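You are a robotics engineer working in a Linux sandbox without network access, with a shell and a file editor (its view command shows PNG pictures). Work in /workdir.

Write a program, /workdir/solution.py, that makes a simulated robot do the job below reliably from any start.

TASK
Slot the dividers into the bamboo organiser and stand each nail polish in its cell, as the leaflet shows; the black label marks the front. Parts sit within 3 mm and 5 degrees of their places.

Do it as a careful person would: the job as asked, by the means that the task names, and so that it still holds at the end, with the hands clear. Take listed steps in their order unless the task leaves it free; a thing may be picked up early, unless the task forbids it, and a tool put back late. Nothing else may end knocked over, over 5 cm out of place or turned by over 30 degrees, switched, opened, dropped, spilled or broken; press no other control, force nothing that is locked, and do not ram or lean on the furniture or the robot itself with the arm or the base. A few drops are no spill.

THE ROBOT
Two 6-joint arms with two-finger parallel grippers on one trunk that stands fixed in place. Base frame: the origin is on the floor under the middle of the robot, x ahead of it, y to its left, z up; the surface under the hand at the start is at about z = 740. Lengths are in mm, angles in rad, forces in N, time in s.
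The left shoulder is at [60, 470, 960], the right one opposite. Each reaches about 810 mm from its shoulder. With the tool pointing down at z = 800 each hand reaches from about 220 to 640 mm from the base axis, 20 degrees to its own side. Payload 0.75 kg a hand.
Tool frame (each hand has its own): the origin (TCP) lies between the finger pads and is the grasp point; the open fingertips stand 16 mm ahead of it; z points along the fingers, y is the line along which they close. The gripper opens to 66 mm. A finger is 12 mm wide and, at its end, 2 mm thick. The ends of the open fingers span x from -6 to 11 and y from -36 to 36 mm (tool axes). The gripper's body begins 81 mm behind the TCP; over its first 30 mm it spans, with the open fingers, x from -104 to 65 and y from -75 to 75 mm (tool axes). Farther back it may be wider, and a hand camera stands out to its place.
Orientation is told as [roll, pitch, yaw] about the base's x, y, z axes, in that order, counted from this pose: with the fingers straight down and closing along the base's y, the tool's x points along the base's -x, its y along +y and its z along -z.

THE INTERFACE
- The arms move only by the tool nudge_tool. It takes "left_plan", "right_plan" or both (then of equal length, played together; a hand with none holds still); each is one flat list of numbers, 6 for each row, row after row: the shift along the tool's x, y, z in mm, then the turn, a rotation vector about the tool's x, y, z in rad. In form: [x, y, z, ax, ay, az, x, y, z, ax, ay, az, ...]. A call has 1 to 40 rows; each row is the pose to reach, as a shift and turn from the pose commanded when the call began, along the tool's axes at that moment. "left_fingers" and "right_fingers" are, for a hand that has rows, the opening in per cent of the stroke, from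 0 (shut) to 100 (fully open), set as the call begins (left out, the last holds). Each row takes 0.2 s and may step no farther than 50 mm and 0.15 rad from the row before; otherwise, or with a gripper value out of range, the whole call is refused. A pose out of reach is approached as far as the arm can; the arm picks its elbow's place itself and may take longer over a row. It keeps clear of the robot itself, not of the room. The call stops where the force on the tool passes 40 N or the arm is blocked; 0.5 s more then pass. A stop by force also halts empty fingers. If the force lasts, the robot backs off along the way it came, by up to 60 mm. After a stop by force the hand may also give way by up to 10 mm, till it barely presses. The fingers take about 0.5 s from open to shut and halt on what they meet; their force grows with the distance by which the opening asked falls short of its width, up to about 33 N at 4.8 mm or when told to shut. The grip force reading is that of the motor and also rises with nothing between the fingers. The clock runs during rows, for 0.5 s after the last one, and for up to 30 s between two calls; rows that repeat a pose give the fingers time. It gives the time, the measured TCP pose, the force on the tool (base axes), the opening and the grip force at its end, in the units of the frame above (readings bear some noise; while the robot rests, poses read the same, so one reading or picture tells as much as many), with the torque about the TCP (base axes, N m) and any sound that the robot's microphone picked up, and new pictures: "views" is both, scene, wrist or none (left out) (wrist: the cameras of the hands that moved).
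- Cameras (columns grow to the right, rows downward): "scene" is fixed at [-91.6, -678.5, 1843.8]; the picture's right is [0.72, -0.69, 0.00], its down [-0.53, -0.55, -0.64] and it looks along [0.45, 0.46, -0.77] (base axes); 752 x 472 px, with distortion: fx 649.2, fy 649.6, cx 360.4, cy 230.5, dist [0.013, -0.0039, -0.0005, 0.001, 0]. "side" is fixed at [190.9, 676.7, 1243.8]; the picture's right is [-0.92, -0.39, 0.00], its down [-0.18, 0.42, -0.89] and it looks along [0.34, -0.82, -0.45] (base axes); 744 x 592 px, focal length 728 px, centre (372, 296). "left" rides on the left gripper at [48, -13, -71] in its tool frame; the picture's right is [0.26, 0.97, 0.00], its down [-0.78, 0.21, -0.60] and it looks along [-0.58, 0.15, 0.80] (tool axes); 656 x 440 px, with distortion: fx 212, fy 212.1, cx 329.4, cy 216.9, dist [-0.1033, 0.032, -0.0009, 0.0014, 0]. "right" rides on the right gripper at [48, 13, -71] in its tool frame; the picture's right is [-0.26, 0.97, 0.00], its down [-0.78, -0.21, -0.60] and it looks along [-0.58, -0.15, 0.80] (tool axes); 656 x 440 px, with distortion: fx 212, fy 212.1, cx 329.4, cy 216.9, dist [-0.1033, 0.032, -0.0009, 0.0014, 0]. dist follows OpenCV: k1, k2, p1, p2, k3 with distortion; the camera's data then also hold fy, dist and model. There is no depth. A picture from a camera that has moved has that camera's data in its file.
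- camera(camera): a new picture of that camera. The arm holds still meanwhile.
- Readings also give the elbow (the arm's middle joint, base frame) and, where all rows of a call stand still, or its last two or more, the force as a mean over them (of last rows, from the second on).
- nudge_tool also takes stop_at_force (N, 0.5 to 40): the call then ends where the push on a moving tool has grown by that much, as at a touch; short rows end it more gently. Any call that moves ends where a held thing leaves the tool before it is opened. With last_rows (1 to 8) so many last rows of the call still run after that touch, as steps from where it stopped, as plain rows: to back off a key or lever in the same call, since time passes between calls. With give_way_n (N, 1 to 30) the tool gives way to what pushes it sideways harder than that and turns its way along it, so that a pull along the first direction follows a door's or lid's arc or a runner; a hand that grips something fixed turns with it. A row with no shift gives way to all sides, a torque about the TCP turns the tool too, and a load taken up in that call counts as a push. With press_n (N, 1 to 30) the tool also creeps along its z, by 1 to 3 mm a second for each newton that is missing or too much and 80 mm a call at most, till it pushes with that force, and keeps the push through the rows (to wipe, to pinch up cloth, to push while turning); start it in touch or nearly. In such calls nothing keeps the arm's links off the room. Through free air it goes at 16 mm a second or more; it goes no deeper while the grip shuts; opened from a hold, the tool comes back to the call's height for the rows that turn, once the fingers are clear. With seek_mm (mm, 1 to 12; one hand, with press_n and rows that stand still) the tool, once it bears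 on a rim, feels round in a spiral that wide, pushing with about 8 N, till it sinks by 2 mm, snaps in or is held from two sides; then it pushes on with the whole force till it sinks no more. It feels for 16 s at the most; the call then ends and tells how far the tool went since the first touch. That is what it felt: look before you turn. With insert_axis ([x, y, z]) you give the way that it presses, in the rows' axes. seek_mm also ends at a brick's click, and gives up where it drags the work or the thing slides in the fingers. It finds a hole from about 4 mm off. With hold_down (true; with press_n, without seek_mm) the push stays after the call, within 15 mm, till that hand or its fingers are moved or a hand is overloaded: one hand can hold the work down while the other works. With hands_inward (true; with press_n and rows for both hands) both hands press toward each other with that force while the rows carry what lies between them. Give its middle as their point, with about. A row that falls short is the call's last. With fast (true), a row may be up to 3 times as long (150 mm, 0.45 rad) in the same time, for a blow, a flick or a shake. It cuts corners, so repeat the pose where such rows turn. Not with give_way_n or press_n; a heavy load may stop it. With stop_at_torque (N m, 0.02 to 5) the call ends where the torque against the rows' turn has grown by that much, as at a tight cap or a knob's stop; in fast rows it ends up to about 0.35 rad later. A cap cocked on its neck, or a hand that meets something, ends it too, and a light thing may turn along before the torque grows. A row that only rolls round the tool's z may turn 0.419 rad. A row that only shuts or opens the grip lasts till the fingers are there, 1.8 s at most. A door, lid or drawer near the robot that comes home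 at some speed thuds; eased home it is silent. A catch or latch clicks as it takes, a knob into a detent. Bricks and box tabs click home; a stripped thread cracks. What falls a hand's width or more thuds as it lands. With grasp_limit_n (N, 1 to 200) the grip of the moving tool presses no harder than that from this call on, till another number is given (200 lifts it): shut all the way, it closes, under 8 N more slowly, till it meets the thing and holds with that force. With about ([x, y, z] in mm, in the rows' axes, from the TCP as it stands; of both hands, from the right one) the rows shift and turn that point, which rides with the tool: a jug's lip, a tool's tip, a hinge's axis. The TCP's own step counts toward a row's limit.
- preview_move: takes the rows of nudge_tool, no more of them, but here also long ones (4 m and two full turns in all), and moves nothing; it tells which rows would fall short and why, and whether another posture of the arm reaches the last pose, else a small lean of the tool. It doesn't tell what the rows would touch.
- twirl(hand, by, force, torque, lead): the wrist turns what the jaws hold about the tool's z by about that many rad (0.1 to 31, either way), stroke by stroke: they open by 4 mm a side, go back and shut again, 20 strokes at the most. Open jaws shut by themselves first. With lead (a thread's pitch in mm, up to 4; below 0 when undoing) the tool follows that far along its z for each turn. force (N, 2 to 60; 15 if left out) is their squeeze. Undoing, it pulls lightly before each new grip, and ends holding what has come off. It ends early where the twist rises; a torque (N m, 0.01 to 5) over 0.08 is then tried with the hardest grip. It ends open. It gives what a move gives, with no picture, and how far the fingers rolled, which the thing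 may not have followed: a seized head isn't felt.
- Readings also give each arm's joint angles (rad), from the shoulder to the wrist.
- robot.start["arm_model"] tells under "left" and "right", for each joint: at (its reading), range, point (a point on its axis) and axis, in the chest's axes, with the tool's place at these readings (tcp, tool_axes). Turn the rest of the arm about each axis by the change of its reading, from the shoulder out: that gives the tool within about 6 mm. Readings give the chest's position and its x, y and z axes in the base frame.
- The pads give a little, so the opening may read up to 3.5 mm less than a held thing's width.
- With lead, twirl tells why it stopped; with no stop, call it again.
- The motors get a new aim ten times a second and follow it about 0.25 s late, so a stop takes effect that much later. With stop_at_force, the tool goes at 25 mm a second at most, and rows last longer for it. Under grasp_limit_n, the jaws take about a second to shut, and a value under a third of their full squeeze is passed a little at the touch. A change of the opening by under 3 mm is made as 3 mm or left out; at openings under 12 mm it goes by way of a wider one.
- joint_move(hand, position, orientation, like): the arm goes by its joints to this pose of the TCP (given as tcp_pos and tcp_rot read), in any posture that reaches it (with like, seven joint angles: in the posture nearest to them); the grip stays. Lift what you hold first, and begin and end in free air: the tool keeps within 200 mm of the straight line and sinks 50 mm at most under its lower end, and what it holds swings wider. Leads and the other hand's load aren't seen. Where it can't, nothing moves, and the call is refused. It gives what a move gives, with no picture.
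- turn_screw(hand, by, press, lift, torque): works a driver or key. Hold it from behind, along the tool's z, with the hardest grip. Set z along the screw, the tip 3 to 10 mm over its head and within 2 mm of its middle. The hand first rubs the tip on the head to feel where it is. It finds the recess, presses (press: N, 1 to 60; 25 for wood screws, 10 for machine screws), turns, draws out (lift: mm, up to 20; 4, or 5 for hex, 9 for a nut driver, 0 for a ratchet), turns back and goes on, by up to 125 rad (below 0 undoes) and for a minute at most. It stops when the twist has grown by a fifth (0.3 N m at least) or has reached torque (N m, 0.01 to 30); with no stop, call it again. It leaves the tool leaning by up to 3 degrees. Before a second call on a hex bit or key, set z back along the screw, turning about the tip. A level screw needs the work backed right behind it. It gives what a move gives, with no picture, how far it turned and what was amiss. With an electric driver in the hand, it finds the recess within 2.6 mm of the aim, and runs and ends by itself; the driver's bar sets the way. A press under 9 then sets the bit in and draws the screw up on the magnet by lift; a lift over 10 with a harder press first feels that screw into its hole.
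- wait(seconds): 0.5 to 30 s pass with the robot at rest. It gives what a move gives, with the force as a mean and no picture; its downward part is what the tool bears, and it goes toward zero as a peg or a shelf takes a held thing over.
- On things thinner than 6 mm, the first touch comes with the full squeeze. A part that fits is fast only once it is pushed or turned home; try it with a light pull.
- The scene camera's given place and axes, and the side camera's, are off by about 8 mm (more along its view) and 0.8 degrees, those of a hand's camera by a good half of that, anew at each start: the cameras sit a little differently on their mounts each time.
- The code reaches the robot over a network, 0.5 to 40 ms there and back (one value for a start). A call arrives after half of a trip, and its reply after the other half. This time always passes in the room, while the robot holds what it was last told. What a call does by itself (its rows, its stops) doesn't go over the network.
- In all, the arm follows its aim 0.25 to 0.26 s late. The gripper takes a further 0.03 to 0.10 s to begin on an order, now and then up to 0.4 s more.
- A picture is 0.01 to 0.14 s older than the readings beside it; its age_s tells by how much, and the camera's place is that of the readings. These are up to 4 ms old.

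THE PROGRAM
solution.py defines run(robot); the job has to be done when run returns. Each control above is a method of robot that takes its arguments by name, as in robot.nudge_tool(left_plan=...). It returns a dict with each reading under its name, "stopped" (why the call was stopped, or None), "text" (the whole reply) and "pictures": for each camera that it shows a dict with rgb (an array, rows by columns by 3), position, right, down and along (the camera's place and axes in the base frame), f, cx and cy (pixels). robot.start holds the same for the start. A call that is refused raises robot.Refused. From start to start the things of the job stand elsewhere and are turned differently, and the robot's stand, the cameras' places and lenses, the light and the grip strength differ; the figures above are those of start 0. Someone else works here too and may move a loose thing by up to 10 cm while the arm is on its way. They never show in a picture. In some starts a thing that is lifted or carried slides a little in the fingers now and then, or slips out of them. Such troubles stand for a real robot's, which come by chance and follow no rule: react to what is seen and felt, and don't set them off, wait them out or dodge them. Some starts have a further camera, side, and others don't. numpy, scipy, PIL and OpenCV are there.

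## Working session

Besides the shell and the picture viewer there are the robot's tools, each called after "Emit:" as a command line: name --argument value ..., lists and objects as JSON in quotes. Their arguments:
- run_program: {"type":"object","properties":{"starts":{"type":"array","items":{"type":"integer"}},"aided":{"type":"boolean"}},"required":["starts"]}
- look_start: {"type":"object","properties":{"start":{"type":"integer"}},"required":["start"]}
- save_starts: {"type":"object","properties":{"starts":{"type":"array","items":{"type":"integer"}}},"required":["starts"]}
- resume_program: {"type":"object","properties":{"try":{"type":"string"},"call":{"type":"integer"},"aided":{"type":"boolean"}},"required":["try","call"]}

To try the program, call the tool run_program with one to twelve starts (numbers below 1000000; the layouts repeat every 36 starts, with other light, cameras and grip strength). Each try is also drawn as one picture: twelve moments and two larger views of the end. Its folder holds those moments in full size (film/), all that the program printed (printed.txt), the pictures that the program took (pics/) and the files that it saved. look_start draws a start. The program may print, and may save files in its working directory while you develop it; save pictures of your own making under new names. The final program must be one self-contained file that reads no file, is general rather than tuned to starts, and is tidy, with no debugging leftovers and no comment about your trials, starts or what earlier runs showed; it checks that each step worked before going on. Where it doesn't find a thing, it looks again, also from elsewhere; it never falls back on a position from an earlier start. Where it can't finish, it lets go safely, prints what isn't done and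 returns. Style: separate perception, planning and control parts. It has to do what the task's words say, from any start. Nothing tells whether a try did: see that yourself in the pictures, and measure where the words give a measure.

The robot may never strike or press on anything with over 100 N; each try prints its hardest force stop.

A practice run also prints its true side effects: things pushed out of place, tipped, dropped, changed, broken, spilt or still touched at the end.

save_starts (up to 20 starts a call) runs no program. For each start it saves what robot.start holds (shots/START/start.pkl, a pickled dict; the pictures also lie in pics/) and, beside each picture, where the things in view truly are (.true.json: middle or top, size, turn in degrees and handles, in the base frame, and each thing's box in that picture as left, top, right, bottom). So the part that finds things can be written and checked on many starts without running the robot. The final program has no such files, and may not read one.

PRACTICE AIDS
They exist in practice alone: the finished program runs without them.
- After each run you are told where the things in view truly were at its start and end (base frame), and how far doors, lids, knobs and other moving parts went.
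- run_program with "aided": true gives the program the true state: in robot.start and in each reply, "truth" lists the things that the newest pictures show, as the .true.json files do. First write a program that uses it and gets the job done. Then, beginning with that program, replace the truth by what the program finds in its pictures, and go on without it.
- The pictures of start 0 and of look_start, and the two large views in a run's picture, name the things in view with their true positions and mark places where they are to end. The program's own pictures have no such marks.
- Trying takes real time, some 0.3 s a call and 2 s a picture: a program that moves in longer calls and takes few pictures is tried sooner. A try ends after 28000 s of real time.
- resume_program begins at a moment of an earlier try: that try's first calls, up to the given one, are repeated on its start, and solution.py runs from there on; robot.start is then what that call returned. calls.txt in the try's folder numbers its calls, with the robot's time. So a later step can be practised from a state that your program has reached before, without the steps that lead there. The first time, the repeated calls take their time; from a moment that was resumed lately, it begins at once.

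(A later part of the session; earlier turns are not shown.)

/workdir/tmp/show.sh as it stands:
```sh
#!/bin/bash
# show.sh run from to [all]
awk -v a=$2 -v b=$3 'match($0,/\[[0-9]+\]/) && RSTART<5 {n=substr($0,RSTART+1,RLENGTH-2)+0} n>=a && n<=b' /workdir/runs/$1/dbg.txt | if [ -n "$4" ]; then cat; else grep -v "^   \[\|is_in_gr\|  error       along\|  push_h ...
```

```bash
cd /workdir && cat src/70_* src/80_*
```

```text
# --------------------------------------------------------------------------------------------------
# Control, part 1: moving the soft arms. A joint rests short of its aim by a lag that depends on the
# way it last moved; the lags are learnt on the go and put into the rows.
# --------------------------------------------------------------------------------------------------

class Trouble(Exception):
    """A step that did not work."""


class Arm:
    SAG = np.array([0, 8, 3, 0, 0, 0]) / 1000
    FRICTION = np.array([2, 16, 6, 2, 3, 2.5]) / 1000
    LEAST_STEP = 0.0012

    def __init__(self, side, scene):
        self.side, self.scene, self.chain = side, scene, scene.chains[side]
        self.lag = {1: self.SAG - self.FRICTION, -1: self.SAG + self.FRICTION}
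        self.way = np.zeros(6)
        self.in_step = False
        self.aim = self.angles - self.SAG

    @property
    def angles(self):
        return self.scene.angles[self.side]

    @property
    def tool(self):
        return self.scene.pose(f"{self.side} tool")

    @property
    def flipped(self):
        """Whether the wrist has rolled over into its other, cramped posture."""
        return abs(self.angles[3]) > 1.9

    def solve(self, goal, near=None):
        """The joint readings at which the tool truly is at the goal, or None."""
        offsets = self.scene.frames[f"{self.side} arm"].offsets
        end = goal @ inverse(self.scene.frames[f"{self.side} tool"].local)
        angles = self.chain.solve(end, (self.angles if near is None else near) + offsets)
        return None if angles is None else angles - offsets

    def course(self, goals):
        """Joint readings for a series of tool poses, bridging those that are out of reach or would roll the wrist over."""
        course, last, wrung = [self.angles], self.angles, False
        for goal in goals:
            angles = self.solve(goal, last)
            if angles is not None and abs(angles[3]) > 1.7 and not self.flipped:
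                angles, wrung = self.solve(goal, Chain.mirrored(angles)), True
            course.append(np.full(6, np.nan) if angles is None else angles)
            last = last if angles is None else angles
        if angles is None:
            raise Trouble(f"the {self.side} hand cannot reach {np.round(goals[-1][:3, 3])}")
        course, rows = np.array(course), np.arange(len(course))
        course[1:-1][wrung & (np.abs(course[1:-1, 3]) > 0.7), 3:] = np.nan
        return np.array([np.interp(rows[1:], rows[np.isfinite(joint)], joint[np.isfinite(joint)]) for joint in course.T]).T

    @property
    def slack_aim(self):
        return self.angles - (self.lag[1] + self.lag[-1]) / 2

    def eased(self, goal, point):
        """The goal, leant slightly about a point so that the stiff joints need not move the wrist in or out."""
        now, then = (apply(place, self.chain.wrist) - self.chain.shoulder for place in (self.tool, goal))
        lean = (np.hypot(*now[:2]) - np.hypot(*then[:2])) / (then + self.chain.shoulder - point)[2]
        leant = turn_about(point, unit(np.cross(Z, then)), np.clip(lean, -0.018, 0.018)) @ goal
        return leant if self.chain.overreach(leant) < 2 else goal

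    def swung(self, goal, anchor, point, shift):
        """The goal, turned by the wrist alone about an anchor so that a point moves sideways, to the anchor's left."""
        axis = unit(apply(goal, self.chain.wrist) - anchor)
        return turn_about(anchor, axis, shift / np.linalg.norm(np.cross(axis, point - anchor))) @ goal

    def aims(self, course):
        """The aims that make the joints follow a course. A joint with no way to go only stops pressing."""
        held, self.way, aims = self.angles.copy(), np.zeros(6), []
        self.began = held.copy()
        resting = np.clip(held - self.aim, self.lag[1], self.lag[-1])
        for angles in course:
            moves = np.abs(angles - held) > self.LEAST_STEP
            self.way = np.where(moves, np.sign(angles - held), self.way)
            held = np.where(moves | ((angles - held) * self.way > 0), angles, held)
            aims.append(held - np.where(self.way > 0, self.lag[1], np.where(self.way < 0, self.lag[-1], resting)))
        return aims

    def rows(self, aims):
        """The rows of one call, which count from the pose aimed at so far."""
        start = inverse(self.chain.forward(self.aim)[0])
        self.aim = aims[-1]
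        return [float(value) for aim in aims for value in pose_twist(start @ self.chain.forward(aim)[0])]

    def step_size(self, first, second):
        """How many rows a change of aim needs at the least."""
        step = gap(self.chain.forward(first)[0], self.chain.forward(second)[0])
        return max(np.linalg.norm(step[:3]) / 45, np.linalg.norm(step[3:]) / 0.13, np.abs(second - first).max() / 0.2)

    def learn_lags(self):
        lags = self.angles - self.aim
        stuck = (self.angles - self.began) * self.way < 0.002
        for joint in np.flatnonzero(self.way):
            way = int(self.way[joint])
            surprise = np.clip(lags[joint] - self.lag[way][joint], -0.02, 0.02)
            if not stuck[joint]:
                self.lag[way][joint] += 0.7 * surprise
                self.lag[-way][joint] += 0.2 * surprise
            elif surprise * way < 0:
                self.lag[way][joint] += surprise
        middle = (self.lag[1] + self.lag[-1]) / 2
        friction = np.clip(middle - self.lag[1], 0.0005, 2.5 * self.FRICTION)
        self.lag = {1: middle - friction, -1: middle + friction}


class Body:
    """Both arms, their grippers and the cameras. A move that is stopped, or loses its load, raises Trouble."""

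    def __init__(self, robot, scene):
        self.robot, self.scene = robot, scene
        self.arms = {side: Arm(side, scene) for side in SIDES}
        self.shut = dict.fromkeys(SIDES, False)

    def tool(self, side):
        return self.arms[side].tool

    def _call(self, control, sides, **arguments):
        before = dict(self.scene.opening)
        reply = control(**arguments)
        self.scene.read(reply)
        stopped = reply["stopped"] or ("a pose was out of reach" if "out of reach" in reply["text"] else None)
        for side in sides if stopped else ():
            self.arms[side].aim, self.arms[side].in_step = self.arms[side].slack_aim, False
        for side in SIDES:
            name = self.scene.held(side)
            if name and self.scene.opening[side] < before[side] / 3:
                self.scene.lose(name)
                raise Trouble(f"{title(name)} slipped out of the fingers")
        if stopped:
            raise Trouble(stopped)

    def draw_back(self, side):
        """Raises a hand and draws it in by shoulder and elbow alone, which any posture allows."""
        angles = self.arms[side].angles
        self.play({side: [np.r_[angles[0], 0.1, 1.5, np.clip(angles[3:], -2.9, 2.9)]] * 2})

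    def get_in_step(self, side):
        """Goes by the joints to where the hand is, which tells exactly what the arm aims at, and rights its wrist."""
        arm = self.arms[side]
        arm.aim, arm.in_step = arm.slack_aim, True
        place = arm.chain.forward(arm.aim)[0]
        if arm.flipped:
            arm.aim = Chain.mirrored(arm.aim)
        try:
            self._call(self.robot.joint_move, [side], hand=side, position=place[:3, 3].tolist(),
                       orientation=Rotation.from_matrix(place[:3, :3] @ DOWNWARD).as_euler("xyz").tolist(),
                       like=np.insert(arm.aim, 2, 0).tolist())
        except self.robot.Refused:
            arm.aim, arm.in_step = arm.slack_aim, False

    def play(self, aims, openings=None):
        """Plays aims for one or both arms, in as many rows and calls as they need."""
        rows, options = {side: [] for side in aims}, {}
        last = {side: self.arms[side].aim for side in aims}
        for row in zip(*aims.values()):
            count = int(max(self.arms[side].step_size(last[side], aim) for side, aim in zip(aims, row))) + 1
            for side, aim in zip(aims, row):
                rows[side] += [last[side] + (aim - last[side]) * (i + 1) / count for i in range(count)]
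                last[side] = aim
        for side, opening in (openings or {}).items():
            options[f"{side}_fingers"], self.shut[side] = float(min(100 * opening / FULL_OPENING, 100)), bool(opening == 0)
        for first in range(0, len(next(iter(rows.values()))), 40):
            before = {side: self.arms[side].aim for side in aims}
            plans = {f"{side}_plan": self.arms[side].rows(rows[side][first:first + 40]) for side in aims}
            try:
                self._call(self.robot.nudge_tool, aims, **plans, **options)
            except self.robot.Refused as refusal:
                for side in aims:
                    self.arms[side].aim = before[side]
                raise Trouble(f"a move was refused: {refusal}") from refusal

    def follow(self, goals, free=True, openings=None, rest=1):
        """Takes the tools through series of poses, one a row. Lags are learnt where nothing is touched."""
        courses = {side: self.arms[side].course(poses) for side, poses in goals.items()}
        aims = {side: self.arms[side].aims(course) for side, course in courses.items()}
        self.play({side: rows + rows[-1:] * rest for side, rows in aims.items()}, openings)
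        for side in goals if free else ():
            if self.arms[side].flipped:
                raise Trouble(f"the {side} wrist has rolled over")
            self.arms[side].learn_lags()

    def move(self, goals, step=30.0, **options):
        """Moves the tools in straight lines, through a list of poses or to one, at up to step mm a row."""
        poses = {}
        for side, goal in goals.items():
            corners = [self.tool(side)] + (goal if isinstance(goal, list) else [goal])
            lines = [self.arms[side].chain.line(start, end, step) for start, end in zip(corners, corners[1:])]
            poses[side] = list(itertools.chain(*lines))
        longest = max(map(len, poses.values()))
        self.follow({side: rows + rows[-1:] * (longest - len(rows)) for side, rows in poses.items()}, **options)

    def descend(self, goals, heights, tip=(0, 0, 0), step=10.0):
        """Brings a point of the tool down to these heights over its goal in turn, each step mending the last."""
        for height in heights:
            stops = {side: backed(goal, height) for side, goal in goals.items()}
            self.move({side: self.arms[side].eased(stop, apply(stop, tip)) for side, stop in stops.items()}, step=step)

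    def fingers(self, openings):
        """Opens or shuts grippers with the arms at rest."""
        aims = {side: self.arms[side].aims([self.arms[side].angles] * 4) for side in openings}
        self.play(aims, openings)

    def look(self, cameras):
        pictures = [self.robot.camera(camera=camera)["pictures"][camera] for camera in cameras]
        return [self.scene.view(picture, camera) for picture, camera in zip(pictures, cameras)]
# --------------------------------------------------------------------------------------------------
# Control, part 2: looking for things, reaching for them, taking them and setting them down.
# The left hand handles the dividers and the right hand the bottles; the free hand's camera watches.
# --------------------------------------------------------------------------------------------------

SAFE_HEIGHT = TABLE + 130
HELD_DIVIDER, HELD_BOTTLE = spread((1.5, 0.3, 1.2), (0.7, 0.7, 0.3)), spread((2, 2, 1.5), (1.5, 1.5, 0))


def hand_for(name):
    return "right" if name in CELLS else "left"


def other_hand(side):
    return "right" if side == "left" else "left"


class Worker:
    def __init__(self, robot):
        self.scene = Scene(robot.start)
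        self.body = Body(robot, self.scene)
        self.tray, self.failed_grips = None, []

    # Looking

    def observe(self, cameras, names):
        """Takes a picture with each camera and refines the named things; gives those that were seen."""
        views = self.body.look(cameras)
        return {name for view in views for name in names if self.scene.track(view, name)}

    def go_to_lookout(self, lookout):
        free = [side for side in SIDES if not self.scene.held(side)]
        self.travel({side: lookout_pose(side, *lookout) for side in free}, dict.fromkeys(free, FULL_OPENING))

    def search(self, names):
        """Looks from one lookout after another until each of the named things has been seen twice at one place."""
        scene, sightings = self.scene, dict.fromkeys(names, 0)
        for lookout in LOOKOUTS + LOW_LOOKOUTS:
            self.go_to_lookout(lookout)
            for side, view in zip(SIDES, self.body.look(SIDES)):
                for name in names:
                    if sightings[name] and scene.track(view, name):
                        sightings[name] += 1
                    elif sightings[name] < 2 and (name == "organiser" or side == hand_for(name)) and scene.find(view, name):
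                        sightings[name] = 1
            if min(sightings.values()) >= 2:
                return
        raise Trouble("not found: " + ", ".join(title(name) for name in names if sightings[name] < 2))

    def tour(self, side, stations):
        """Yields a picture from each pose of one hand, while the other keeps out of the way."""
        for tool in stations:
            self.travel({side: tool, other_hand(side): lookout_pose(other_hand(side), *LOOKOUTS[-1])}, {side: FULL_OPENING})
            view, = self.body.look([side])
            self.scene.locate([view], "organiser")
            self.scene.track(view, "rack")
            yield view

    def seek(self, name):
        """Looks for a lost part, round where it was last and then from afar, until three pictures agree on its pose."""
        scene, side, suspected, sightings = self.scene, hand_for(name), None, 0
        for holder in ("organiser", "rack"):
            scene.loosen(holder, level_spread(4, 1))
        point = last = np.r_[apply(scene.pose(name), middle_of(name))[:2], TABLE + 25]
        for afar in (False, False, True, False):
            stations = [] if afar else viewpoints(scene.chains[side], point)
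            if len(stations) < 2:
                stations = [lookout_pose(side, *lookout) for lookout in LOOKOUTS]
            views = []
            for view in self.tour(side, stations):
                seen = sightings > 0 and scene.track(view, name)
                if seen is False:
                    scene.lose(name)
                    sightings, seen = 0, scene.find(view, name, suspected)
                sightings += bool(seen)
                if sightings == 3:
                    return
                views.append(view)
            suspected = scene.suspect(views, name, last)
            point = point if suspected is None else apply(suspected, middle_of(name))
        scene.lose(name)
        raise Trouble(f"{title(name)} is not to be found")

    def expect(self, cameras, name):
        """Makes sure where a thing is, and first what carries it. Its neighbours are brought up to date on the way."""
        scene, views = self.scene, self.body.look(cameras)
        holder = scene.parent(name) if name in PARTS else name
        if holder != "table" and scene.locate(views, holder) is False:
            self.search([holder])
        elif name in PARTS and scene.locate(views, name) is False:
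            raise Trouble(f"{title(name)} is not where it was")
        elif name in CELLS:
            for other in scene.others(name):
                if other in CELLS and distance(scene.pose(other), scene.pose(name), 0) < 120:
                    scene.locate(views, other)

    def see_held(self, side, views, shift, degrees):
        """Sees how a part lies in the fingers, in which it may have slid and pivoted by about so much."""
        scene, name = self.scene, self.scene.held(side)
        for size in ((shift, degrees), (10, 10), (10, 25)):
            scene.loosen(name, pivot_spread(scene.pose(f"{side} fingers", name), *size))
            if scene.locate(views, name):
                return
        raise Trouble(f"{title(name)} is not seen in the fingers")

    def watch(self, side, shift, degrees):
        """Looks from both hands at the organiser and at what this hand holds."""
        scene, before = self.scene, self.scene.pose("organiser")
        scene.loosen("organiser", level_spread(1.0, 0.3))
        views = self.body.look([other_hand(side), side])
        if not scene.locate(views, "organiser"):
            self.search(["organiser"])
        elif distance(before, scene.pose("organiser")) < 20:
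            return self.see_held(side, views, shift, degrees)
        raise Trouble("the organiser has been moved")

    def watcher(self, side, point, line=None):
        """The goal of the free hand for watching this one at work at a point."""
        other = other_hand(side)
        tool = watching_pose(self.scene.chains[other], point, line)
        return {other: lookout_pose(other, *LOOKOUTS[-1]) if tool is None else tool}

    def outlines(self, but=None):
        """What is covered of the table, the organiser aside."""
        loose = [name for name in self.scene.others(but) if name in PARTS and self.scene.parent(name) == "table"]
        return [self.tray] + [self.scene.outline(name) for name in ["rack"] + loose]

    # Moving

    def raised(self, side, place, rise):
        """The pose lifted, and leant away from the shoulder by as little as keeps it within reach."""
        chain, goal = self.scene.chains[side], shifted(place, Z * rise)
        axis = turn(Z, heading(chain, goal[:3, 3])) @ -Y
        leant = (pose(goal[:3, 3], turn(axis, angle) @ goal[:3, :3]) for angle in np.radians(np.arange(0, 40)))
        return next((place for place in leant if chain.overreach(place) < 0), goal)

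    def lift(self, sides, rise, **options):
        self.body.move({side: self.raised(side, self.body.tool(side), rise) for side in sides}, **options)

    def safe_height(self, side, goal, clear):
        """The tool's height at which what it holds stays this far over the table as it turns on its way to a goal."""
        scene, name = self.scene, self.scene.held(side)
        if not name:
            return SAFE_HEIGHT
        points = apply(scene.pose(name, f"{side} tool"), scene.shapes[name].surface())
        way = scene.chains[side].line(self.body.tool(side), goal, 60)
        return TABLE + clear - min((points @ tool[2, :3]).min() for tool in way)

    def travel(self, goals, openings=None, clear=FLOOR + BOTTLE_LIFT):
        """Takes hands to poses by way of a safe height."""
        routes = {}
        for side, goal in goals.items():
            start, height = self.body.tool(side), self.safe_height(side, goal, clear)
            far = np.linalg.norm(gap(start, goal)[[0, 1, 3, 4, 5]] * (1, 1, 100, 100, 100)) > 15
            routes[side] = [self.raised(side, place, height - place[2, 3]) for place in (start, goal)
                            if far and place[2, 3] < height - 3] + [goal]
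        self.body.move(routes, openings=openings)

    def reach_for(self, name, plan, watcher):
        """Brings open fingers down round a thing, following it if it is moved. The plan gives each hand's grip."""
        scene, body = self.scene, self.body
        for _ in range(4):
            before, grips = scene.pose(name), plan()
            self.travel({**watcher, **{side: self.raised(side, backed(grip.tool, 65), 0) for side, grip in grips.items()}},
                        {**dict.fromkeys(watcher, FULL_OPENING), **{side: grip.opening for side, grip in grips.items()}})
            for heights in ((28,), (10, 0)):
                self.expect(list(grips), name)
                goals = {side: scene.pose(name) @ inverse(before) @ grip.tool for side, grip in grips.items()}
                astray = any(distance(body.tool(side), goal) > 150 for side, goal in goals.items())
                if astray or distance(before, scene.pose(name)) > 15:
                    break
                body.descend(goals, heights)
            else:
                return grips
        raise Trouble(f"{title(name)} does not stay where it is seen")

    def close_on(self, name, grips):
        """Shuts the fingers and makes sure that they hold something as wide as was planned."""
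        for side, grip in grips.items():
            if grip.rise:
                self.lift([side], grip.rise, step=5, free=False)
        self.body.fingers(dict.fromkeys(grips, 0))
        if not all(max(grip.width - 6, 1.5) < self.scene.opening[side] < grip.width + 3 for side, grip in grips.items()):
            raise Trouble(f"{title(name)} is not in the fingers")

    def take(self, name):
        """Takes hold of a part. If that fails, the part has to be looked for anew."""
        scene, side = self.scene, hand_for(name)

        def plan():
            grip = plan_grip(scene, scene.chains[side], name, self.failed_grips)
            if grip is None:
                raise Trouble(f"{title(name)} is out of reach")
            return {side: grip}

        goal = scene.pose("organiser") @ PARTS[name]
        points = [np.r_[place[:2, 3], TABLE + RIM + 15] for place in (goal, scene.pose(name))]
        nearest = min(points, key=lambda point: abs(point[1] - scene.chains[other_hand(side)].shoulder[1]))
        try:
            self.close_on(name, self.reach_for(name, plan, self.watcher(side, nearest, goal[:3, 0] if name in SLOTS else None)))
        except Trouble:
            scene.lose(name)
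            self.failed_grips += [self.body.tool(side)] * self.body.shut[side]
            raise
        scene.pinch(side, name, HELD_BOTTLE if name in CELLS else HELD_DIVIDER)

    def set_down(self, side):
        """Sets the held part down where it can be taken better."""
        scene, body, name = self.scene, self.body, self.scene.held(side)
        for _ in range(3):
            rest = plan_rest(scene, side, self.outlines(name) + [scene.outline("organiser")])
            if rest is None:
                raise Trouble(f"there is no place to set {title(name)} down")
            tool, point = rest @ scene.pose(f"{side} tool", name), apply(rest, middle_of(name))
            watcher = self.watcher(side, point + Z * 40, None if name in CELLS else rest[:3, 0])
            self.travel({side: self.raised(side, tool, 45), **watcher})
            views = body.look([other_hand(side), side])
            for holder in ("organiser", "rack"):
                scene.locate(views, holder)
            self.see_held(side, views, 6, 5)
            if distance(tool, rest @ scene.pose(f"{side} tool", name)) < 25:
                break
        tool = rest @ scene.pose(f"{side} tool", name)
        body.move({side: shifted(tool, Z * 12)}, step=10)
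        body.move({side: shifted(tool, Z * -3)}, step=4, free=False)
        own_axes = adjoint(pose(rotation=rest[:3, :3].T))
        scene.place(name, scene.support(name, rest), rest, own_axes @ spread((4, 4, 1), (1, 1, 1.5)) @ own_axes.T)
        self.let_go(side, scene.opening[side] + 16)

    def let_go(self, side, opening, rise=75):
        self.body.fingers({side: opening})
        self.body.move({side: self.raised(side, backed(self.body.tool(side), rise), 0)}, step=15)

    def recover(self):
        """Lets go of whatever is not carried, and lifts both hands clear."""
        body, scene = self.body, self.scene
        shut = [side for side in SIDES if body.shut[side] and not scene.held(side)]
        if shut:
            body.fingers({side: scene.opening[side] + 14 for side in shut})
        for side, arm in body.arms.items():
            rise = SAFE_HEIGHT - arm.tool[2, 3]
            if rise > 15 and arm.solve(self.raised(side, arm.tool, rise)) is not None:
                self.lift([side], rise, step=15, free=False)
            if arm.flipped or arm.tool[2, 3] < SAFE_HEIGHT - 30:
                body.draw_back(side)
        for side, arm in body.arms.items():
            if arm.flipped or not arm.in_step:
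                body.get_in_step(side)
```

```bash
cd /workdir && cat src/90_*
```

```text
# --------------------------------------------------------------------------------------------------
# Control, part 3: the job, step by step. A step starts from what the scene holds, checks its result
# and raises Trouble if that is amiss; the hands are then made safe and the step is tried again.
# --------------------------------------------------------------------------------------------------

TRIES, TRIES_PER_HOLD = 12, 4
INSET, SLOPE = 3.0, 16.0
TOLERANCE, CENTRING = 2.5, 1.7


class Job(Worker):
    def __init__(self, robot):
        super().__init__(robot)
        self.home, self.undone, self.pushed, self.tries_with_hold = None, list(PARTS), set(), 0

    # The organiser

    def survey(self):
        """Finds all things, and by its label the organiser's front."""
        scene = self.scene
        self.search(["organiser", "rack", *CELLS])
        feet = np.array([scene.pose(colour)[:2, 3] for colour in CELLS])
        self.tray = rectangle(pose((*(feet.max(0) + feet.min(0)) / 2, 0)), np.ptp(feet, axis=0) / 2 + 41)
        for lookout in LOOKOUTS[2:]:
            self.go_to_lookout(lookout)
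            votes = sum(scene.label_side(view) for view in self.body.look(SIDES) if scene.locate([view], "organiser"))
            if votes < 0:
                scene.place("organiser", "table", scene.pose("organiser") @ HALF_TURN, level_spread(5, 2))
            if votes:
                return
        raise Trouble("the organiser's label is not seen")

    def slide_map(self):
        return SlideMap(self.scene.chains, self.scene.pose("organiser"), self.outlines())

    def slide(self, goal):
        """Takes the organiser by its side walls and slides it over the table."""
        body, scene = self.body, self.scene

        def route():
            path = self.slide_map().path(goal)
            holds, count = plan_wall_grips(scene.chains, path)
            if count < 2:
                raise Trouble("there is no free way for the organiser")
            place = scene.pose("organiser")
            return path[:count], {side: Grip(place @ hold, WALL_OPENING, WALL + RIB) for side, hold in holds.items()}

        for _ in range(4):
            if distance(scene.pose("organiser"), goal) < 10:
                return
            grips = self.reach_for("organiser", lambda: route()[1], {})
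            path = route()[0]
            self.close_on("organiser", grips)
            holds = {side: scene.pose(f"{side} tool", "organiser") for side in SIDES}
            places = [blend(a, b, part) for a, b in zip([scene.pose("organiser"), *path[1:]], path[1:]) for part in (0.5, 1)]
            try:
                body.follow({side: [place @ holds[side] for place in places] for side in SIDES}, free=False, rest=2)
            finally:
                moved = blend(*[body.tool(side) @ inverse(holds[side]) for side in SIDES], 0.5)
                scene.place("organiser", "table", flat_pose(*moved[:2, 3], path[0][2, 3], yaw_of(moved)), level_spread(5, 2))
            body.fingers(dict.fromkeys(SIDES, WALL_OPENING))
            self.lift(SIDES, 70)
            self.expect(SIDES, "organiser")
        raise Trouble("the organiser does not slide to where it is wanted")

    def prepare(self, stages):
        """Slides the organiser to where the first of these stages can be done, unless it stands well."""
        if stage_efforts(self.scene.chains, self.scene.pose("organiser"), stages[0]).max() > MOST_EFFORT:
            goal = self.slide_map().workplace(stages)
            if goal is None:
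                raise Trouble("there is no place for the organiser within reach")
            self.slide(goal)

    def hold(self, name, stages):
        """Has a part in hand. A hold with which too many tries have failed is given up."""
        if self.scene.held(hand_for(name)) != name:
            self.prepare(stages)
            self.take(name)
            self.tries_with_hold = 0
        self.tries_with_hold += 1
        if self.tries_with_hold > TRIES_PER_HOLD:
            self.take_anew(name)

    def take_anew(self, name):
        self.set_down(hand_for(name))
        raise Trouble(f"{title(name)} cannot be brought to its place as it is held")

    # Dividers. Their slot is given in the organiser's frame, with its x pointing away from the shoulder.

    def misfit(self, name, slot):
        """A divider's two bottom corners in its slot's frame: how far along it, sideways and over the rim they are."""
        ends = np.outer((-1, 1), X * DIVIDER_HALF[DIVIDER_KINDS[name]])
        place = nearest_half_turn(self.scene.pose(name, "organiser"), slot)
        return (apply(inverse(slot) @ place, ends - Z * DIVIDER_HEIGHT) - ends).T

    def is_in_grooves(self, name):
        along, aside, above = self.misfit(name, SLOTS[name])
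        return self.scene.is_upright(name) and np.abs(along).max() < 10 and np.abs(aside).max() < 4 and above.max() < -5

    def entry(self, name, slot, inset, near, far):
        """The tool's pose that holds the divider at its slot: so far from the near wall, its ends this high."""
        divider = self.scene.pose("organiser") @ slot @ entry_pose(DIVIDER_KINDS[name], inset, near, far)
        return divider @ self.scene.pose("left tool", name)

    def is_well_held(self, name, slot):
        """Whether the divider can go all the way into its slot as it lies in the fingers."""
        tools = np.array([self.entry(name, slot, INSET, 0, SLOPE), self.entry(name, slot, 0, -DIVIDER_HEIGHT, -DIVIDER_HEIGHT)])
        return (serves(DIVIDER_KINDS[name], self.scene.pose("left tool", name))
                and strain(self.scene.chains["left"], tools, 0, slack=6).max() <= 0)

    def hover(self, name, slot):
        """Brings the held divider over its slot, near end low, and sees how it lies in the fingers."""
        scene, place = self.scene, self.scene.pose("organiser") @ slot
        for _ in range(4):
            if not self.is_well_held(name, slot):
                self.take_anew(name)
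            above = self.entry(name, slot, INSET, 24, 24 + SLOPE)
            self.travel({"left": self.raised("left", above, 10), **self.watcher("left", place[:3, 3] + Z * 15, place[:3, 0])},
                        clear=RIM + 35)
            self.body.move({"left": self.raised("left", above, 0)}, step=8)
            self.watch("left", 6, 4)
            if (np.abs(self.misfit(name, slot) - [(INSET, INSET), (0, 0), (24, 24 + SLOPE)]).max() < 8
                    and serves(DIVIDER_KINDS[name], scene.pose("left tool", name))):
                return
        raise Trouble(f"{title(name)} does not come over its slot")

    def feel_in(self, name, start, end, way, swing, swings, offset=0.0):
        """Moves the held divider while swinging one of its ends from side to side, so that this finds its groove."""
        arm, corner = self.body.arms["left"], X * way * DIVIDER_HALF[DIVIDER_KINDS[name]] - Z * DIVIDER_HEIGHT
        held, goals = self.scene.pose(name, "left tool"), []
        for part in np.linspace(0, 1, 6 * swings + 1)[1:]:
            tool = blend(start, end, part)
            point, anchor = apply(tool @ held, [corner, corner * (-1, 1, 1)])
            goals.append(arm.swung(tool, anchor, point, way * offset + swing * np.sin(swings * np.pi * part)))
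        self.body.follow({"left": goals}, free=False)

    def enter_near_groove(self, name, slot):
        """Sets the near end into its groove and draws it against the wall."""
        for height in (12, 4):
            tool = self.entry(name, slot, INSET, height, height + SLOPE)
            corner = apply(tool @ self.scene.pose(name, "left tool"), (-DIVIDER_HALF[DIVIDER_KINDS[name]], 0, -DIVIDER_HEIGHT))
            tool = self.body.arms["left"].eased(tool, corner)
            self.body.move({"left": tool}, step=6)
        inside, along = shifted(tool, -12 * Z), (self.scene.pose("organiser") @ slot)[:3, 0]
        self.feel_in(name, tool, inside, -1, 3.0, 3)
        self.feel_in(name, inside, shifted(inside, -4 * Z - (INSET + 2.5) * along), -1, 1.5, 2)
        self.watch("left", 0.7, 3)
        if self.misfit(name, slot)[2, 0] > -3:
            raise Trouble(f"{title(name)} does not find its first groove")

    def enter_far_groove(self, name, slot):
        """Lowers the far end, the near one staying against the wall, and goes on lower while it is not seen to be in."""
        near, far = np.minimum(self.misfit(name, slot)[2], (-7, 4))
        start = self.entry(name, slot, -1.5, near, far)
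        self.body.move({"left": start}, step=5, free=False)
        for depth in (10, 14, 18):
            end = self.entry(name, slot, -4, min(near, 3 - depth), min(far - 6, -depth))
            self.feel_in(name, start, end, 1, 3.0, 5, -self.misfit(name, slot)[1, 1])
            self.watch("left", 0.7, 3)
            start, (near, far) = self.body.tool("left"), self.misfit(name, slot)[2]
            if max(near, far) < -2.5:
                return
            if not -22 < near < -3:
                break
        raise Trouble(f"{title(name)} does not find its second groove")

    def push_home(self, name, slot):
        """Levels the divider in its grooves and pushes it down, the harder the more it sticks; then lets go."""
        body, scene = self.body, self.scene
        depth, floor = min(self.misfit(name, slot)[2].min(), -12), -DIVIDER_HEIGHT
        body.move({"left": [self.entry(name, slot, -1, z, z) for z in (depth, floor - 4)]}, step=6, free=False)
        for beyond in (12, 22):
            if self.misfit(name, slot)[2].mean() > floor + 1:
                body.move({"left": self.raised("left", self.entry(name, slot, -1, floor, floor), -beyond)}, step=6, free=False)
        between_walls = shifted(scene.pose(name, "organiser"), -self.misfit(name, slot)[0].mean() * slot[:3, 0])
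        scene.put(name, "organiser", between_walls, spread((0.6, 0.4, 3), (0.3, 1.5, 0.2)))
        scene.loosen("organiser", level_spread(1.5, 0.5))
        self.let_go("left", DIVIDER_OPENING)

    def fit_divider(self, name):
        """Puts a divider in. One that sticks in its grooves is pushed once more, and after that drawn out again."""
        scene = self.scene
        if name in scene.lost:
            self.seek(name)
        started = not scene.held("left") and self.is_in_grooves(name)
        if started and self.check(name):
            return
        self.hold(name, ["long", "short", "bottles"][DIVIDER_KINDS[name] == "short":])
        slot = inverse(scene.pose("organiser")) @ facing_away(scene.chains["left"], scene.pose("organiser") @ SLOTS[name])
        if started and name not in self.pushed:
            self.pushed.add(name)
        else:
            self.pushed.discard(name)
            if self.body.tool("left")[2, 3] < TABLE + RIM + 40:
                self.lift(["left"], DIVIDER_LIFT, step=15)
            self.hover(name, slot)
            self.enter_near_groove(name, slot)
            self.enter_far_groove(name, slot)
        self.push_home(name, slot)
        if not self.check(name):
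            raise Trouble(f"{title(name)} does not go all the way down")

    # Bottles

    def put_bottle(self, colour):
        """Lowers the held bottle into the middle of its cell and lets go."""
        body, scene = self.body, self.scene
        turned = plan_turn(scene, scene.chains["right"], colour)
        if turned is None:
            self.take_anew(colour)

        def tool_at(height):
            return scene.pose("organiser") @ CELLS[colour] @ pose(Z * height) @ turned @ scene.pose("right tool", colour)

        watcher = self.watcher("right", apply(scene.pose("organiser") @ CELLS[colour], Z * (RIM + 9)))
        self.travel({"right": self.raised("right", tool_at(BOTTLE_LIFT), 0), **watcher})
        self.expect(["left"], "organiser")
        self.travel({"right": tool_at(RIM + 22)})
        body.move({"right": tool_at(RIM + 12)}, step=10)
        self.watch("right", 5, 3)
        if distance(body.tool("right"), tool_at(RIM + 12), 60) > 12:
            raise Trouble(f"{title(colour)} is not over its cell")
        for heights in [(RIM - 3, 22, 11, 2.5)] + [(16, 9, 2.5)] * 4:
            body.descend({"right": tool_at(0)}, heights, scene.pose(colour, "right tool")[:3, 3])
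            foot = scene.pose(colour, "organiser")[:2, 3]
            if np.linalg.norm(foot - CELLS[colour][:2, 3]) < 1.1:
                break
        scene.put(colour, "organiser", flat_pose(*foot, FLOOR, yaw_of(turned)), spread((2, 2, 0.3), (0.5, 0.5, 0)))
        self.let_go("right", BOTTLE_RELEASE)

    def stand_bottle(self, colour):
        if colour in self.scene.lost:
            self.seek(colour)
        if not self.scene.held("right") and self.error(colour) < 10 and self.check(colour):
            return
        self.hold(colour, ["bottles"])
        self.put_bottle(colour)
        if not self.check(colour):
            raise Trouble(f"{title(colour)} is not in the middle of its cell")

    # Checks

    def error(self, name):
        """How far a part is from its place. For a divider in its grooves that is how high it still stands."""
        if name in CELLS:
            return distance(self.scene.pose(name, "organiser"), CELLS[name], 0) if self.scene.is_upright(name) else np.inf
        return self.misfit(name, SLOTS[name])[2].max() + DIVIDER_HEIGHT if self.is_in_grooves(name) else np.inf

    def check(self, name):
        """Whether both hands' cameras see a part well within the tolerance of its place."""
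        if name not in self.observe([other_hand(hand_for(name)), hand_for(name)], ["organiser", name]):
            self.scene.lose(name)
            raise Trouble(f"{title(name)} is not seen at its place")
        good = self.error(name) < (CENTRING if name in CELLS else TOLERANCE)
        if good and name in SLOTS:
            self.scene.put(name, "organiser", SLOTS[name], spread((0.3, 0.2, 0.1), 0.1))
        return good

    def inspect(self, names):
        """Looks at the organiser from three sides; gives those of the parts that are not seen at their places."""
        scene, side, seen = self.scene, hand_for(names[0]), set()
        for name in names:
            scene.loosen(name, spread((2, 2, 0), 0) if name in CELLS else spread((0, 0, 1.5), (0, 0.5, 0)))
        for view in self.tour(side, viewpoints(scene.chains[side], apply(scene.pose("organiser"), Z * RIM))):
            seen |= {name for name in names if scene.track(view, name)}
        amiss = [name for name in names if name not in seen or self.error(name) > TOLERANCE]
        for name in names:
            if name in SLOTS and name not in amiss:
                scene.put(name, "organiser", SLOTS[name], spread((0.3, 0.2, 0.1), 0.1))
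        return amiss

    # The whole job

    def attempt(self, step, *arguments, tries=TRIES):
        for count in range(1, tries + 1):
            try:
                self.recover()
                return step(*arguments)
            except Trouble:
                if count == tries:
                    raise

    def slide_home(self):
        try:
            self.attempt(self.slide, self.home, tries=4)
        except Trouble as trouble:
            print("The organiser is not back where it stood:", trouble)

    def put_all(self, step, names, last=False):
        """Puts parts in, after the last ones slides the organiser home, and mends what an inspection then shows."""
        amiss = names
        for _ in range(3):
            for name in amiss:
                self.attempt(step, name)
                self.undone.remove(name)
            if last:
                self.slide_home()
            amiss = self.attempt(self.inspect, names)
            self.undone += amiss
            if not amiss:
                return
        raise Trouble("not all parts stay in their places")

    def do(self):
        self.attempt(self.survey, tries=3)
        self.home = self.scene.pose("organiser")
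        self.put_all(self.fit_divider, list(SLOTS))
        self.put_all(self.stand_bottle, list(CELLS), last=True)

    def withdraw(self):
        """Sets down what is still held, puts an unfinished organiser back if its way is known, and takes both hands away."""
        for side in SIDES:
            if self.scene.held(side):
                self.set_down(side)
        if self.undone and self.home is not None and not self.scene.lost:
            self.slide_home()
        self.go_to_lookout(LOOKOUTS[-1])


def run(robot):
    job = Job(robot)
    try:
        job.do()
    except Trouble as trouble:
        print(f"Stopped: {trouble}. Not in place:", ", ".join(map(title, job.undone)) or "nothing that is known")
    try:
        job.attempt(job.withdraw, tries=3)
    except Trouble as trouble:
        print("The hands could not be taken clear:", trouble)
```

```bash
cd /workdir && cat src/50_* ; tmp/show.sh 037_start127 240 340 | head -120
```

```text
# --------------------------------------------------------------------------------------------------
# Perception, part 3: what stands where. Things are frames in the estimate that have a shape.
# --------------------------------------------------------------------------------------------------

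SIDES, REACH = ("left", "right"), 810.0
JOINT_OFFSETS = np.diag(np.array([0.025, 0.015, 0.015, 0.045, 0.025, 0.05]) ** 2)
WOBBLE = spread(0.7, 0.15)
WAYS_UP = [turn_about(-Z * DIVIDER_HEIGHT / 2, X, angle) for angle in (0, np.pi)]
GRID_STEPS = {"organiser": (PITCH * X, PITCH * Y), "rack": (LANE * Y, 2 * LANE * Y)}


def level_spread(shift, degrees):
    return spread((shift, shift, 0.2), (0.05, 0.05, degrees))


def pivot_spread(fingers, shift, degrees):
    """The covariance of a held thing that slides between the pads and pivots about them."""
    effect = adjoint(fingers @ pose(PAD_MIDDLE))
    return effect @ spread((shift, 0.1, shift), (0.3, degrees, 0.3)) @ effect.T


def told_tool(reply, side):
    rotation = Rotation.from_euler("xyz", reply[f"{side}_tcp_rot"]).as_matrix()
    return pose(reply[f"{side}_tcp_pos"], rotation @ DOWNWARD)


def told_camera(picture):
    axes = np.array([picture["right"], picture["down"], picture["along"]]).T
    return pose(picture["position"], Rotation.from_matrix(axes).as_matrix())


class Scene(Estimate):
    def __init__(self, start):
        super().__init__()
        self.chains, self.casts, self.angles, self.opening, self.shapes, self.lost = {}, {}, {}, {}, {}, set()
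        self.put("table", None, pose((0, 0, TABLE)), spread((0, 0, 2), 0.05))
        chest = pose(start["chest position"], np.array(start["chest axes"]).T)
        for side in SIDES:
            self.chains[side] = Chain(start["arm_model"][side], chest)
            self.put_arm(f"{side} arm", self.chains[side], JOINT_OFFSETS)
            self.put(f"{side} tool", f"{side} arm", np.eye(4), WOBBLE)
            self.put(f"{side} fingers", f"{side} tool", np.eye(4), spread(0.2, 0.15))
            mount = inverse(told_tool(start, side)) @ told_camera(start["pictures"][side])
            self.put(f"{side} camera", f"{side} tool", mount, spread((3.5, 3.5, 6.5), 0.4))
            view = View(start["pictures"][side], f"{side} camera")
            view.mask_fingers(inverse(mount), start[f"{side}_gripper_width"])
            self.casts[side] = view.colour_cast()
        self.read(start)

    def read(self, reply):
        """Takes over the joints' and the grippers' readings."""
        for side in SIDES:
            angles = self.chains[side].refine(np.array(reply[f"{side}_joint angles"])[Chain.JOINTS], reply[f"{side}_tcp_pos"])
            travel = np.abs(angles - self.angles.get(side, angles)).max()
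            if travel > 0.002:
                self.fade(f"{side} tool", 0.85 * np.exp(-travel / 0.3), WOBBLE)
            self.angles[side], self.opening[side] = angles, reply[f"{side}_gripper_width"]
            self.frames[f"{side} arm"].read(angles)

    def view(self, picture, side):
        """A hand camera's picture made ready for fitting; empty fingers in it tell how the camera sits on the hand."""
        view = View(picture, f"{side} camera", self.casts[side])
        if not self.held(side) and self.opening[side] > 15:
            fit = Fit(view, finger_shape(self.opening[side]), *self.predict(f"{side} fingers", view.camera), [])
            if fit.share > 0.75:
                self.learn(f"{side} fingers", view.camera, fit)
        view.mask_fingers(self.pose(f"{side} tool", view.camera), self.opening[side])
        view.place = self.pose(view.camera)
        return view

    # What is where

    def knows(self, name):
        return name in self.frames and bool(self.members(name))

    def parent(self, name):
        return self.frames[name].parent

    def held(self, side):
        return next((name for name in self.shapes if self.parent(name) == f"{side} fingers"), None)

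    def is_upright(self, name):
        return self.pose(name)[2, 2] > 0.94

    def others(self, *names):
        """The things whose poses are known, but for these."""
        return [other for other in self.shapes if other not in names and other not in self.lost]

    def members(self, name):
        """The things whose edges are fitted together under this name."""
        carried = [other for other in SLOTS if other in self.shapes and self.parent(other) == name and self.is_upright(other)]
        return carried + [name] * (name in self.shapes)

    def shape(self, name):
        members = self.members(name)
        if members != [name]:
            return joined([(self.shapes[member], self.pose(member, name)) for member in members])
        return FALLEN_DIVIDERS[DIVIDER_KINDS[name]] if name in SLOTS and not self.is_upright(name) else self.shapes[name]

    def obstacles(self, but):
        """Points on all things that stand about, but for one."""
        return np.vstack([apply(self.pose(name), self.shapes[name].surface()) for name in self.others(but)]
                         + [apply(self.pose("rack"), RACK_POSTS)])

    def outline(self, name):
        """The rectangle that a thing covers on the table."""
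        if name == "rack":
            return rectangle(self.pose(name), RACK_HALF)
        points = apply(self.pose(name), self.shapes[name].surface())[:, :2]
        return cv2.boxPoints(cv2.minAreaRect(points.astype(np.float32))).astype(float)

    def support(self, name, where):
        """What carries a thing at this pose along, if it moves."""
        for holder, half in (("organiser", ORGANISER_HALF), ("rack", RACK_HALF)) if name in PARTS else ():
            if holder in self.frames and (np.abs(apply(inverse(self.pose(holder)) @ where, middle_of(name))[:2]) < half).all():
                return holder
        return "table"

    def place(self, name, parent, where, covariance):
        """Puts a thing at a pose in the base frame, to move with the parent from now on."""
        self.put(name, parent, inverse(self.pose(parent)) @ where, covariance)

    def lose(self, name):
        """Gives up a part's pose, but for where it was last."""
        self.place(name, "table", self.pose(name), spread(10, 3))
        self.lost.add(name)

    def pinch(self, side, name, covariance):
        """Hands a part over to shut fingers, which have turned it square to their pads and centred it."""
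        local = self.pose(name, f"{side} fingers")
        if name in CELLS:
            pivot, across = Z * CAP_MIDDLE, unit(Y - local[:3, 2] * local[1, 2])
        elif self.opening[side] > DIVIDER_HEIGHT / 2:
            pivot, across = middle_of(name), local[:3, 2] * np.sign(local[1, 2])
        else:
            local = nearest_half_turn(local, pose(rotation=DOWNWARD))
            pivot, across = -Z * DIVIDER_HEIGHT, local[:3, 1] * np.sign(local[1, 1])
        local = turn_about(apply(local, pivot), unit(np.cross(across, Y)), np.arccos(min(across[1], 1))) @ local
        self.put(name, f"{side} fingers", shifted(local, -Y * apply(local, pivot)[1]), covariance)

    # What the pictures show

    def fit(self, view, name):
        others = [(self.shapes[other], self.pose(other, view.camera)) for other in self.others(*self.members(name))]
        others += [(hand_shape(self.opening[side]), self.pose(f"{side} tool", view.camera))
                   for side in SIDES if view.camera != f"{side} camera"]
        guess, covariance = self.predict(name, view.camera)
        return Fit(view, self.shape(name), guess, 1.5 * covariance, others)

    def take_in(self, view, name, fit):
        self.learn(name, view.camera, fit)
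        view.place = self.pose(view.camera)

    def track(self, view, name):
        """Refines a thing's pose: True if it is seen there, False if it is not, None if it is out of view."""
        fit = self.fit(view, name)
        if fit.in_view < 15:
            return None
        fit = self._reconsider(view, name, fit)
        if fit.share < 0.55:
            return False
        self.take_in(view, name, fit)
        return True

    def _reconsider(self, view, name, fit):
        """A fallen divider may lie the other way up, and a grid be mistaken by one step. Gives the fit that stands."""
        if name in SLOTS and not self.is_upright(name):
            return self._best_rival(view, name, fit, WAYS_UP, spread(2, 1.5), 0.06)
        if name in GRID_STEPS and 0.55 <= fit.share < 0.8:
            steps = [pose(way * step) for step in GRID_STEPS[name] for way in (-1, 1)]
            return self._best_rival(view, name, fit, steps, level_spread(12, 4), 0.1)
        return fit

    def _best_rival(self, view, name, fit, changes, covariance, lead):
        """Fits a thing afresh at some changes of its pose, and moves it to one whose share leads by so much."""
        local, best = self.frames[name].local, max(fit.share, 0.64)
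        for change in changes:
            before = dict(self.frames), self.covariance.copy()
            self.put(name, self.parent(name), local @ change, covariance)
            fresh = self.fit(view, name)
            if fresh.share > best + lead and fresh.count > max(fit.count, 60):
                fit = fresh
            else:
                self.frames, self.covariance = before
            best = max(best, fresh.share)
        return fit

    def locate(self, views, name):
        """Like track, for several pictures; but the organiser and the rack are also searched for in them."""
        seen = [self.track(view, name) for view in views]
        if True in seen or False not in seen:
            return True in seen or None
        return name not in PARTS and any(self.find(view, name) for view in views)

    def find(self, view, name, suspected=None):
        """Searches a picture for a thing and puts it at the guess that fits best; if none does, all stays as it was."""
        new, before = not self.knows(name), (dict(self.frames), dict(self.shapes), self.covariance.copy())
        if new:
            self._introduce(name)
        best = None
        for where, covariance in self._guesses(view, name, new) + self._variants(name, suspected):
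            self.place(name, self.support(name, where), where, covariance)
            fit = self.fit(view, name)
            if fit.share > 0.6 and fit.count >= (15 if name in CELLS else 30 if name in SLOTS else 80):
                best = max(best or (0,), (fit.count * fit.share, where, covariance, fit), key=lambda option: option[0])
        if best is None:
            self.frames, self.shapes, self.covariance = before
            return False
        _, where, covariance, fit = best
        slack = 0 if name in SLOTS else spread((60, 60, 0), (0, 0, 0 if name in CELLS else 20))
        self.place(name, self.support(name, where), where, covariance + slack * (where[2, 2] > 0.999))
        self.take_in(view, name, fit if name in PARTS else self._reconsider(view, name, fit))
        self.lost.discard(name)
        return True

    def _introduce(self, name):
        self.put(name, "table", np.eye(4), np.zeros((6, 6)))
        if name == "rack":
            for divider, kind in DIVIDER_KINDS.items():
                self.put(divider, "rack", RACK_PLACES[divider], spread((0.7, 0.4, 0.2), (0.5, 0.1, 0.2)))
                self.shapes[divider] = DIVIDERS[kind]
        else:
            self.shapes[name] = BottleShape(name) if name in CELLS else ORGANISER

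    def _guesses(self, view, name, new):
        """Poses, with covariances, at which a thing may stand upright: a divider does so in its lane or its slot."""
        if name in SLOTS:
            return [(self.pose("rack") @ RACK_PLACES[name], spread((12, 0.7, 1), (1, 1, 0.5))),
                    (self.pose("organiser") @ SLOTS[name], spread((2, 1.5, 10), (1, 4, 0.7)))]
        if name in CELLS:
            taken = [self.pose(other) for other in self.others(name) if other in CELLS]
            raised = [] if new else propose_bottles(view, name, RIM)
            on_top = [where for where in raised if self.support(name, where) == "organiser"]
            return [(where, spread((10, 10, 2), (0.3, 0.3, 0))) for where in propose_bottles(view, name, TRAY_FLOOR) + on_top
                    if all(distance(where, other, 0) > 28 for other in taken)
                    and np.linalg.norm((where[:3, 3] - self.chains["right"].shoulder)[:2]) < REACH]
        last = self.pose(name)
        return [(nearest_half_turn(where, last), level_spread(14, 5)) for where in propose_wood(view, self.shape(name))
                if new or name == "organiser" or distance(where, last, 0) < 140]

    def _variants(self, name, where):
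        """Poses, with covariances, that a rough pose of a part may stand for: also quite upright or quite flat."""
        if where is None:
            return []
        middle = apply(where, middle_of(name))
        if name in CELLS:
            upright = pose(middle - middle_of(name)), spread((5, 5, 3), (0.3, 0.3, 0))
            return [upright] * int(where[2, 2] > 0.9) + [(where, spread(4, (7, 7, 0)))]
        variants = [(where, spread((7, 3, 3), (9, 1.5, 1.5)))]
        height = TABLE + DIVIDER_THICKNESS / 2 + RIM * (self.support(name, where) == "organiser")
        if abs(where[2, 1]) > 0.8 and abs(middle[2] - height) < 15:
            flat = pose((*middle[:2], height), turn(Z, yaw_of(where)) @ turn(X, np.pi / 2)) @ pose(-middle_of(name))
            variants.append((flat, spread((8, 1, 6), (1, 2.5, 0.5))))
        return [(place @ way_up, covariance) for place, covariance in variants for way_up in WAYS_UP]

    def suspect(self, views, name, near):
        """Where, by pictures from several sides, a lost part seems to stand or lie; or None."""
        known = np.vstack([apply(self.pose(other), self.shapes[other].filling(3.0)) for other in self.others(name)])
        return propose_dropped(views, self.shapes[name], name if name in CELLS else "bamboo", known, near)

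    def label_side(self, view):
        """1 if by this picture the label is on the organiser's front wall, -1 if on its back wall; 0 if it cannot tell."""
        place = self.pose("organiser", view.camera)
        eye = inverse(place)[:3, 3]
        side = -int(np.sign(eye[0]))
        wall = -side * ORGANISER_HALF[0] * X
        pixels = view.project(apply(place, [[wall + (0, way * y, z) for way in (-1, 1) for y in stretch for z in (24, 30, 36)]
                                            for stretch in ((4, 11, 18), (48, 56, 64))]))
        if -side * unit(eye - wall)[0] < 0.2 or not view.is_free(pixels).all():
            return 0
        middle, beside = np.median(view.sample(pixels) @ (1, 0, -1), axis=1)
        return 0 if beside < 10 else side if middle < 0.5 * beside else -side
      error red 0.8 [-0.7  0.3  0.1]
[248] t=475 take orange
      grip orange [ 526. -264.  748.] z-axis [ 0. -0.  1.] x-axis [ 1. -0. -0.] open 44 width 18 crowd 0 held [ 0.  0. 69.] tilt 20
[255] t=488 put_bottle orange
[256] !! nudge_tool stopped in row 8 (right hand): the held thing left the tool; the commanded pose is now the measured one ['heard: thud', 'stopped in row 8 (right hand)
[256] TROUBLE the orange bottle slipped out of the fingers
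[259] t=493 seek orange
      suspect None
      suspect None
      suspect None
      suspect None
[287] TROUBLE the orange bottle is not to be found
[287] t=547 seek orange
      suspect None
      suspect None
      suspect None
      suspect None
[315] TROUBLE the orange bottle is not to be found
[315] t=598 seek orange
      suspect [599. -52. 756.] z-axis [-0.85  0.52  0.01] x-axis [0.5  0.82 0.29]
[327] t=620 take orange
      grip orange [602. -45. 760.] z-axis [-0.92  0.4  -0.02] x-axis [0.38 0.88 0.28] None
[327] TROUBLE the orange bottle is out of reach
[327] t=620 seek orange
      suspect [598. -52. 757.] z-axis [-0.87  0.49  0.05] x-axis [0.49 0.86 0.16]
[339] t=641 take orange
      grip orange [602. -44. 758.] z-axis [-0.92  0.39  0.  ] x-axis [0.39 0.91 0.16] None
[339] TROUBLE the orange bottle is out of reach
[339] t=641 seek orange
```

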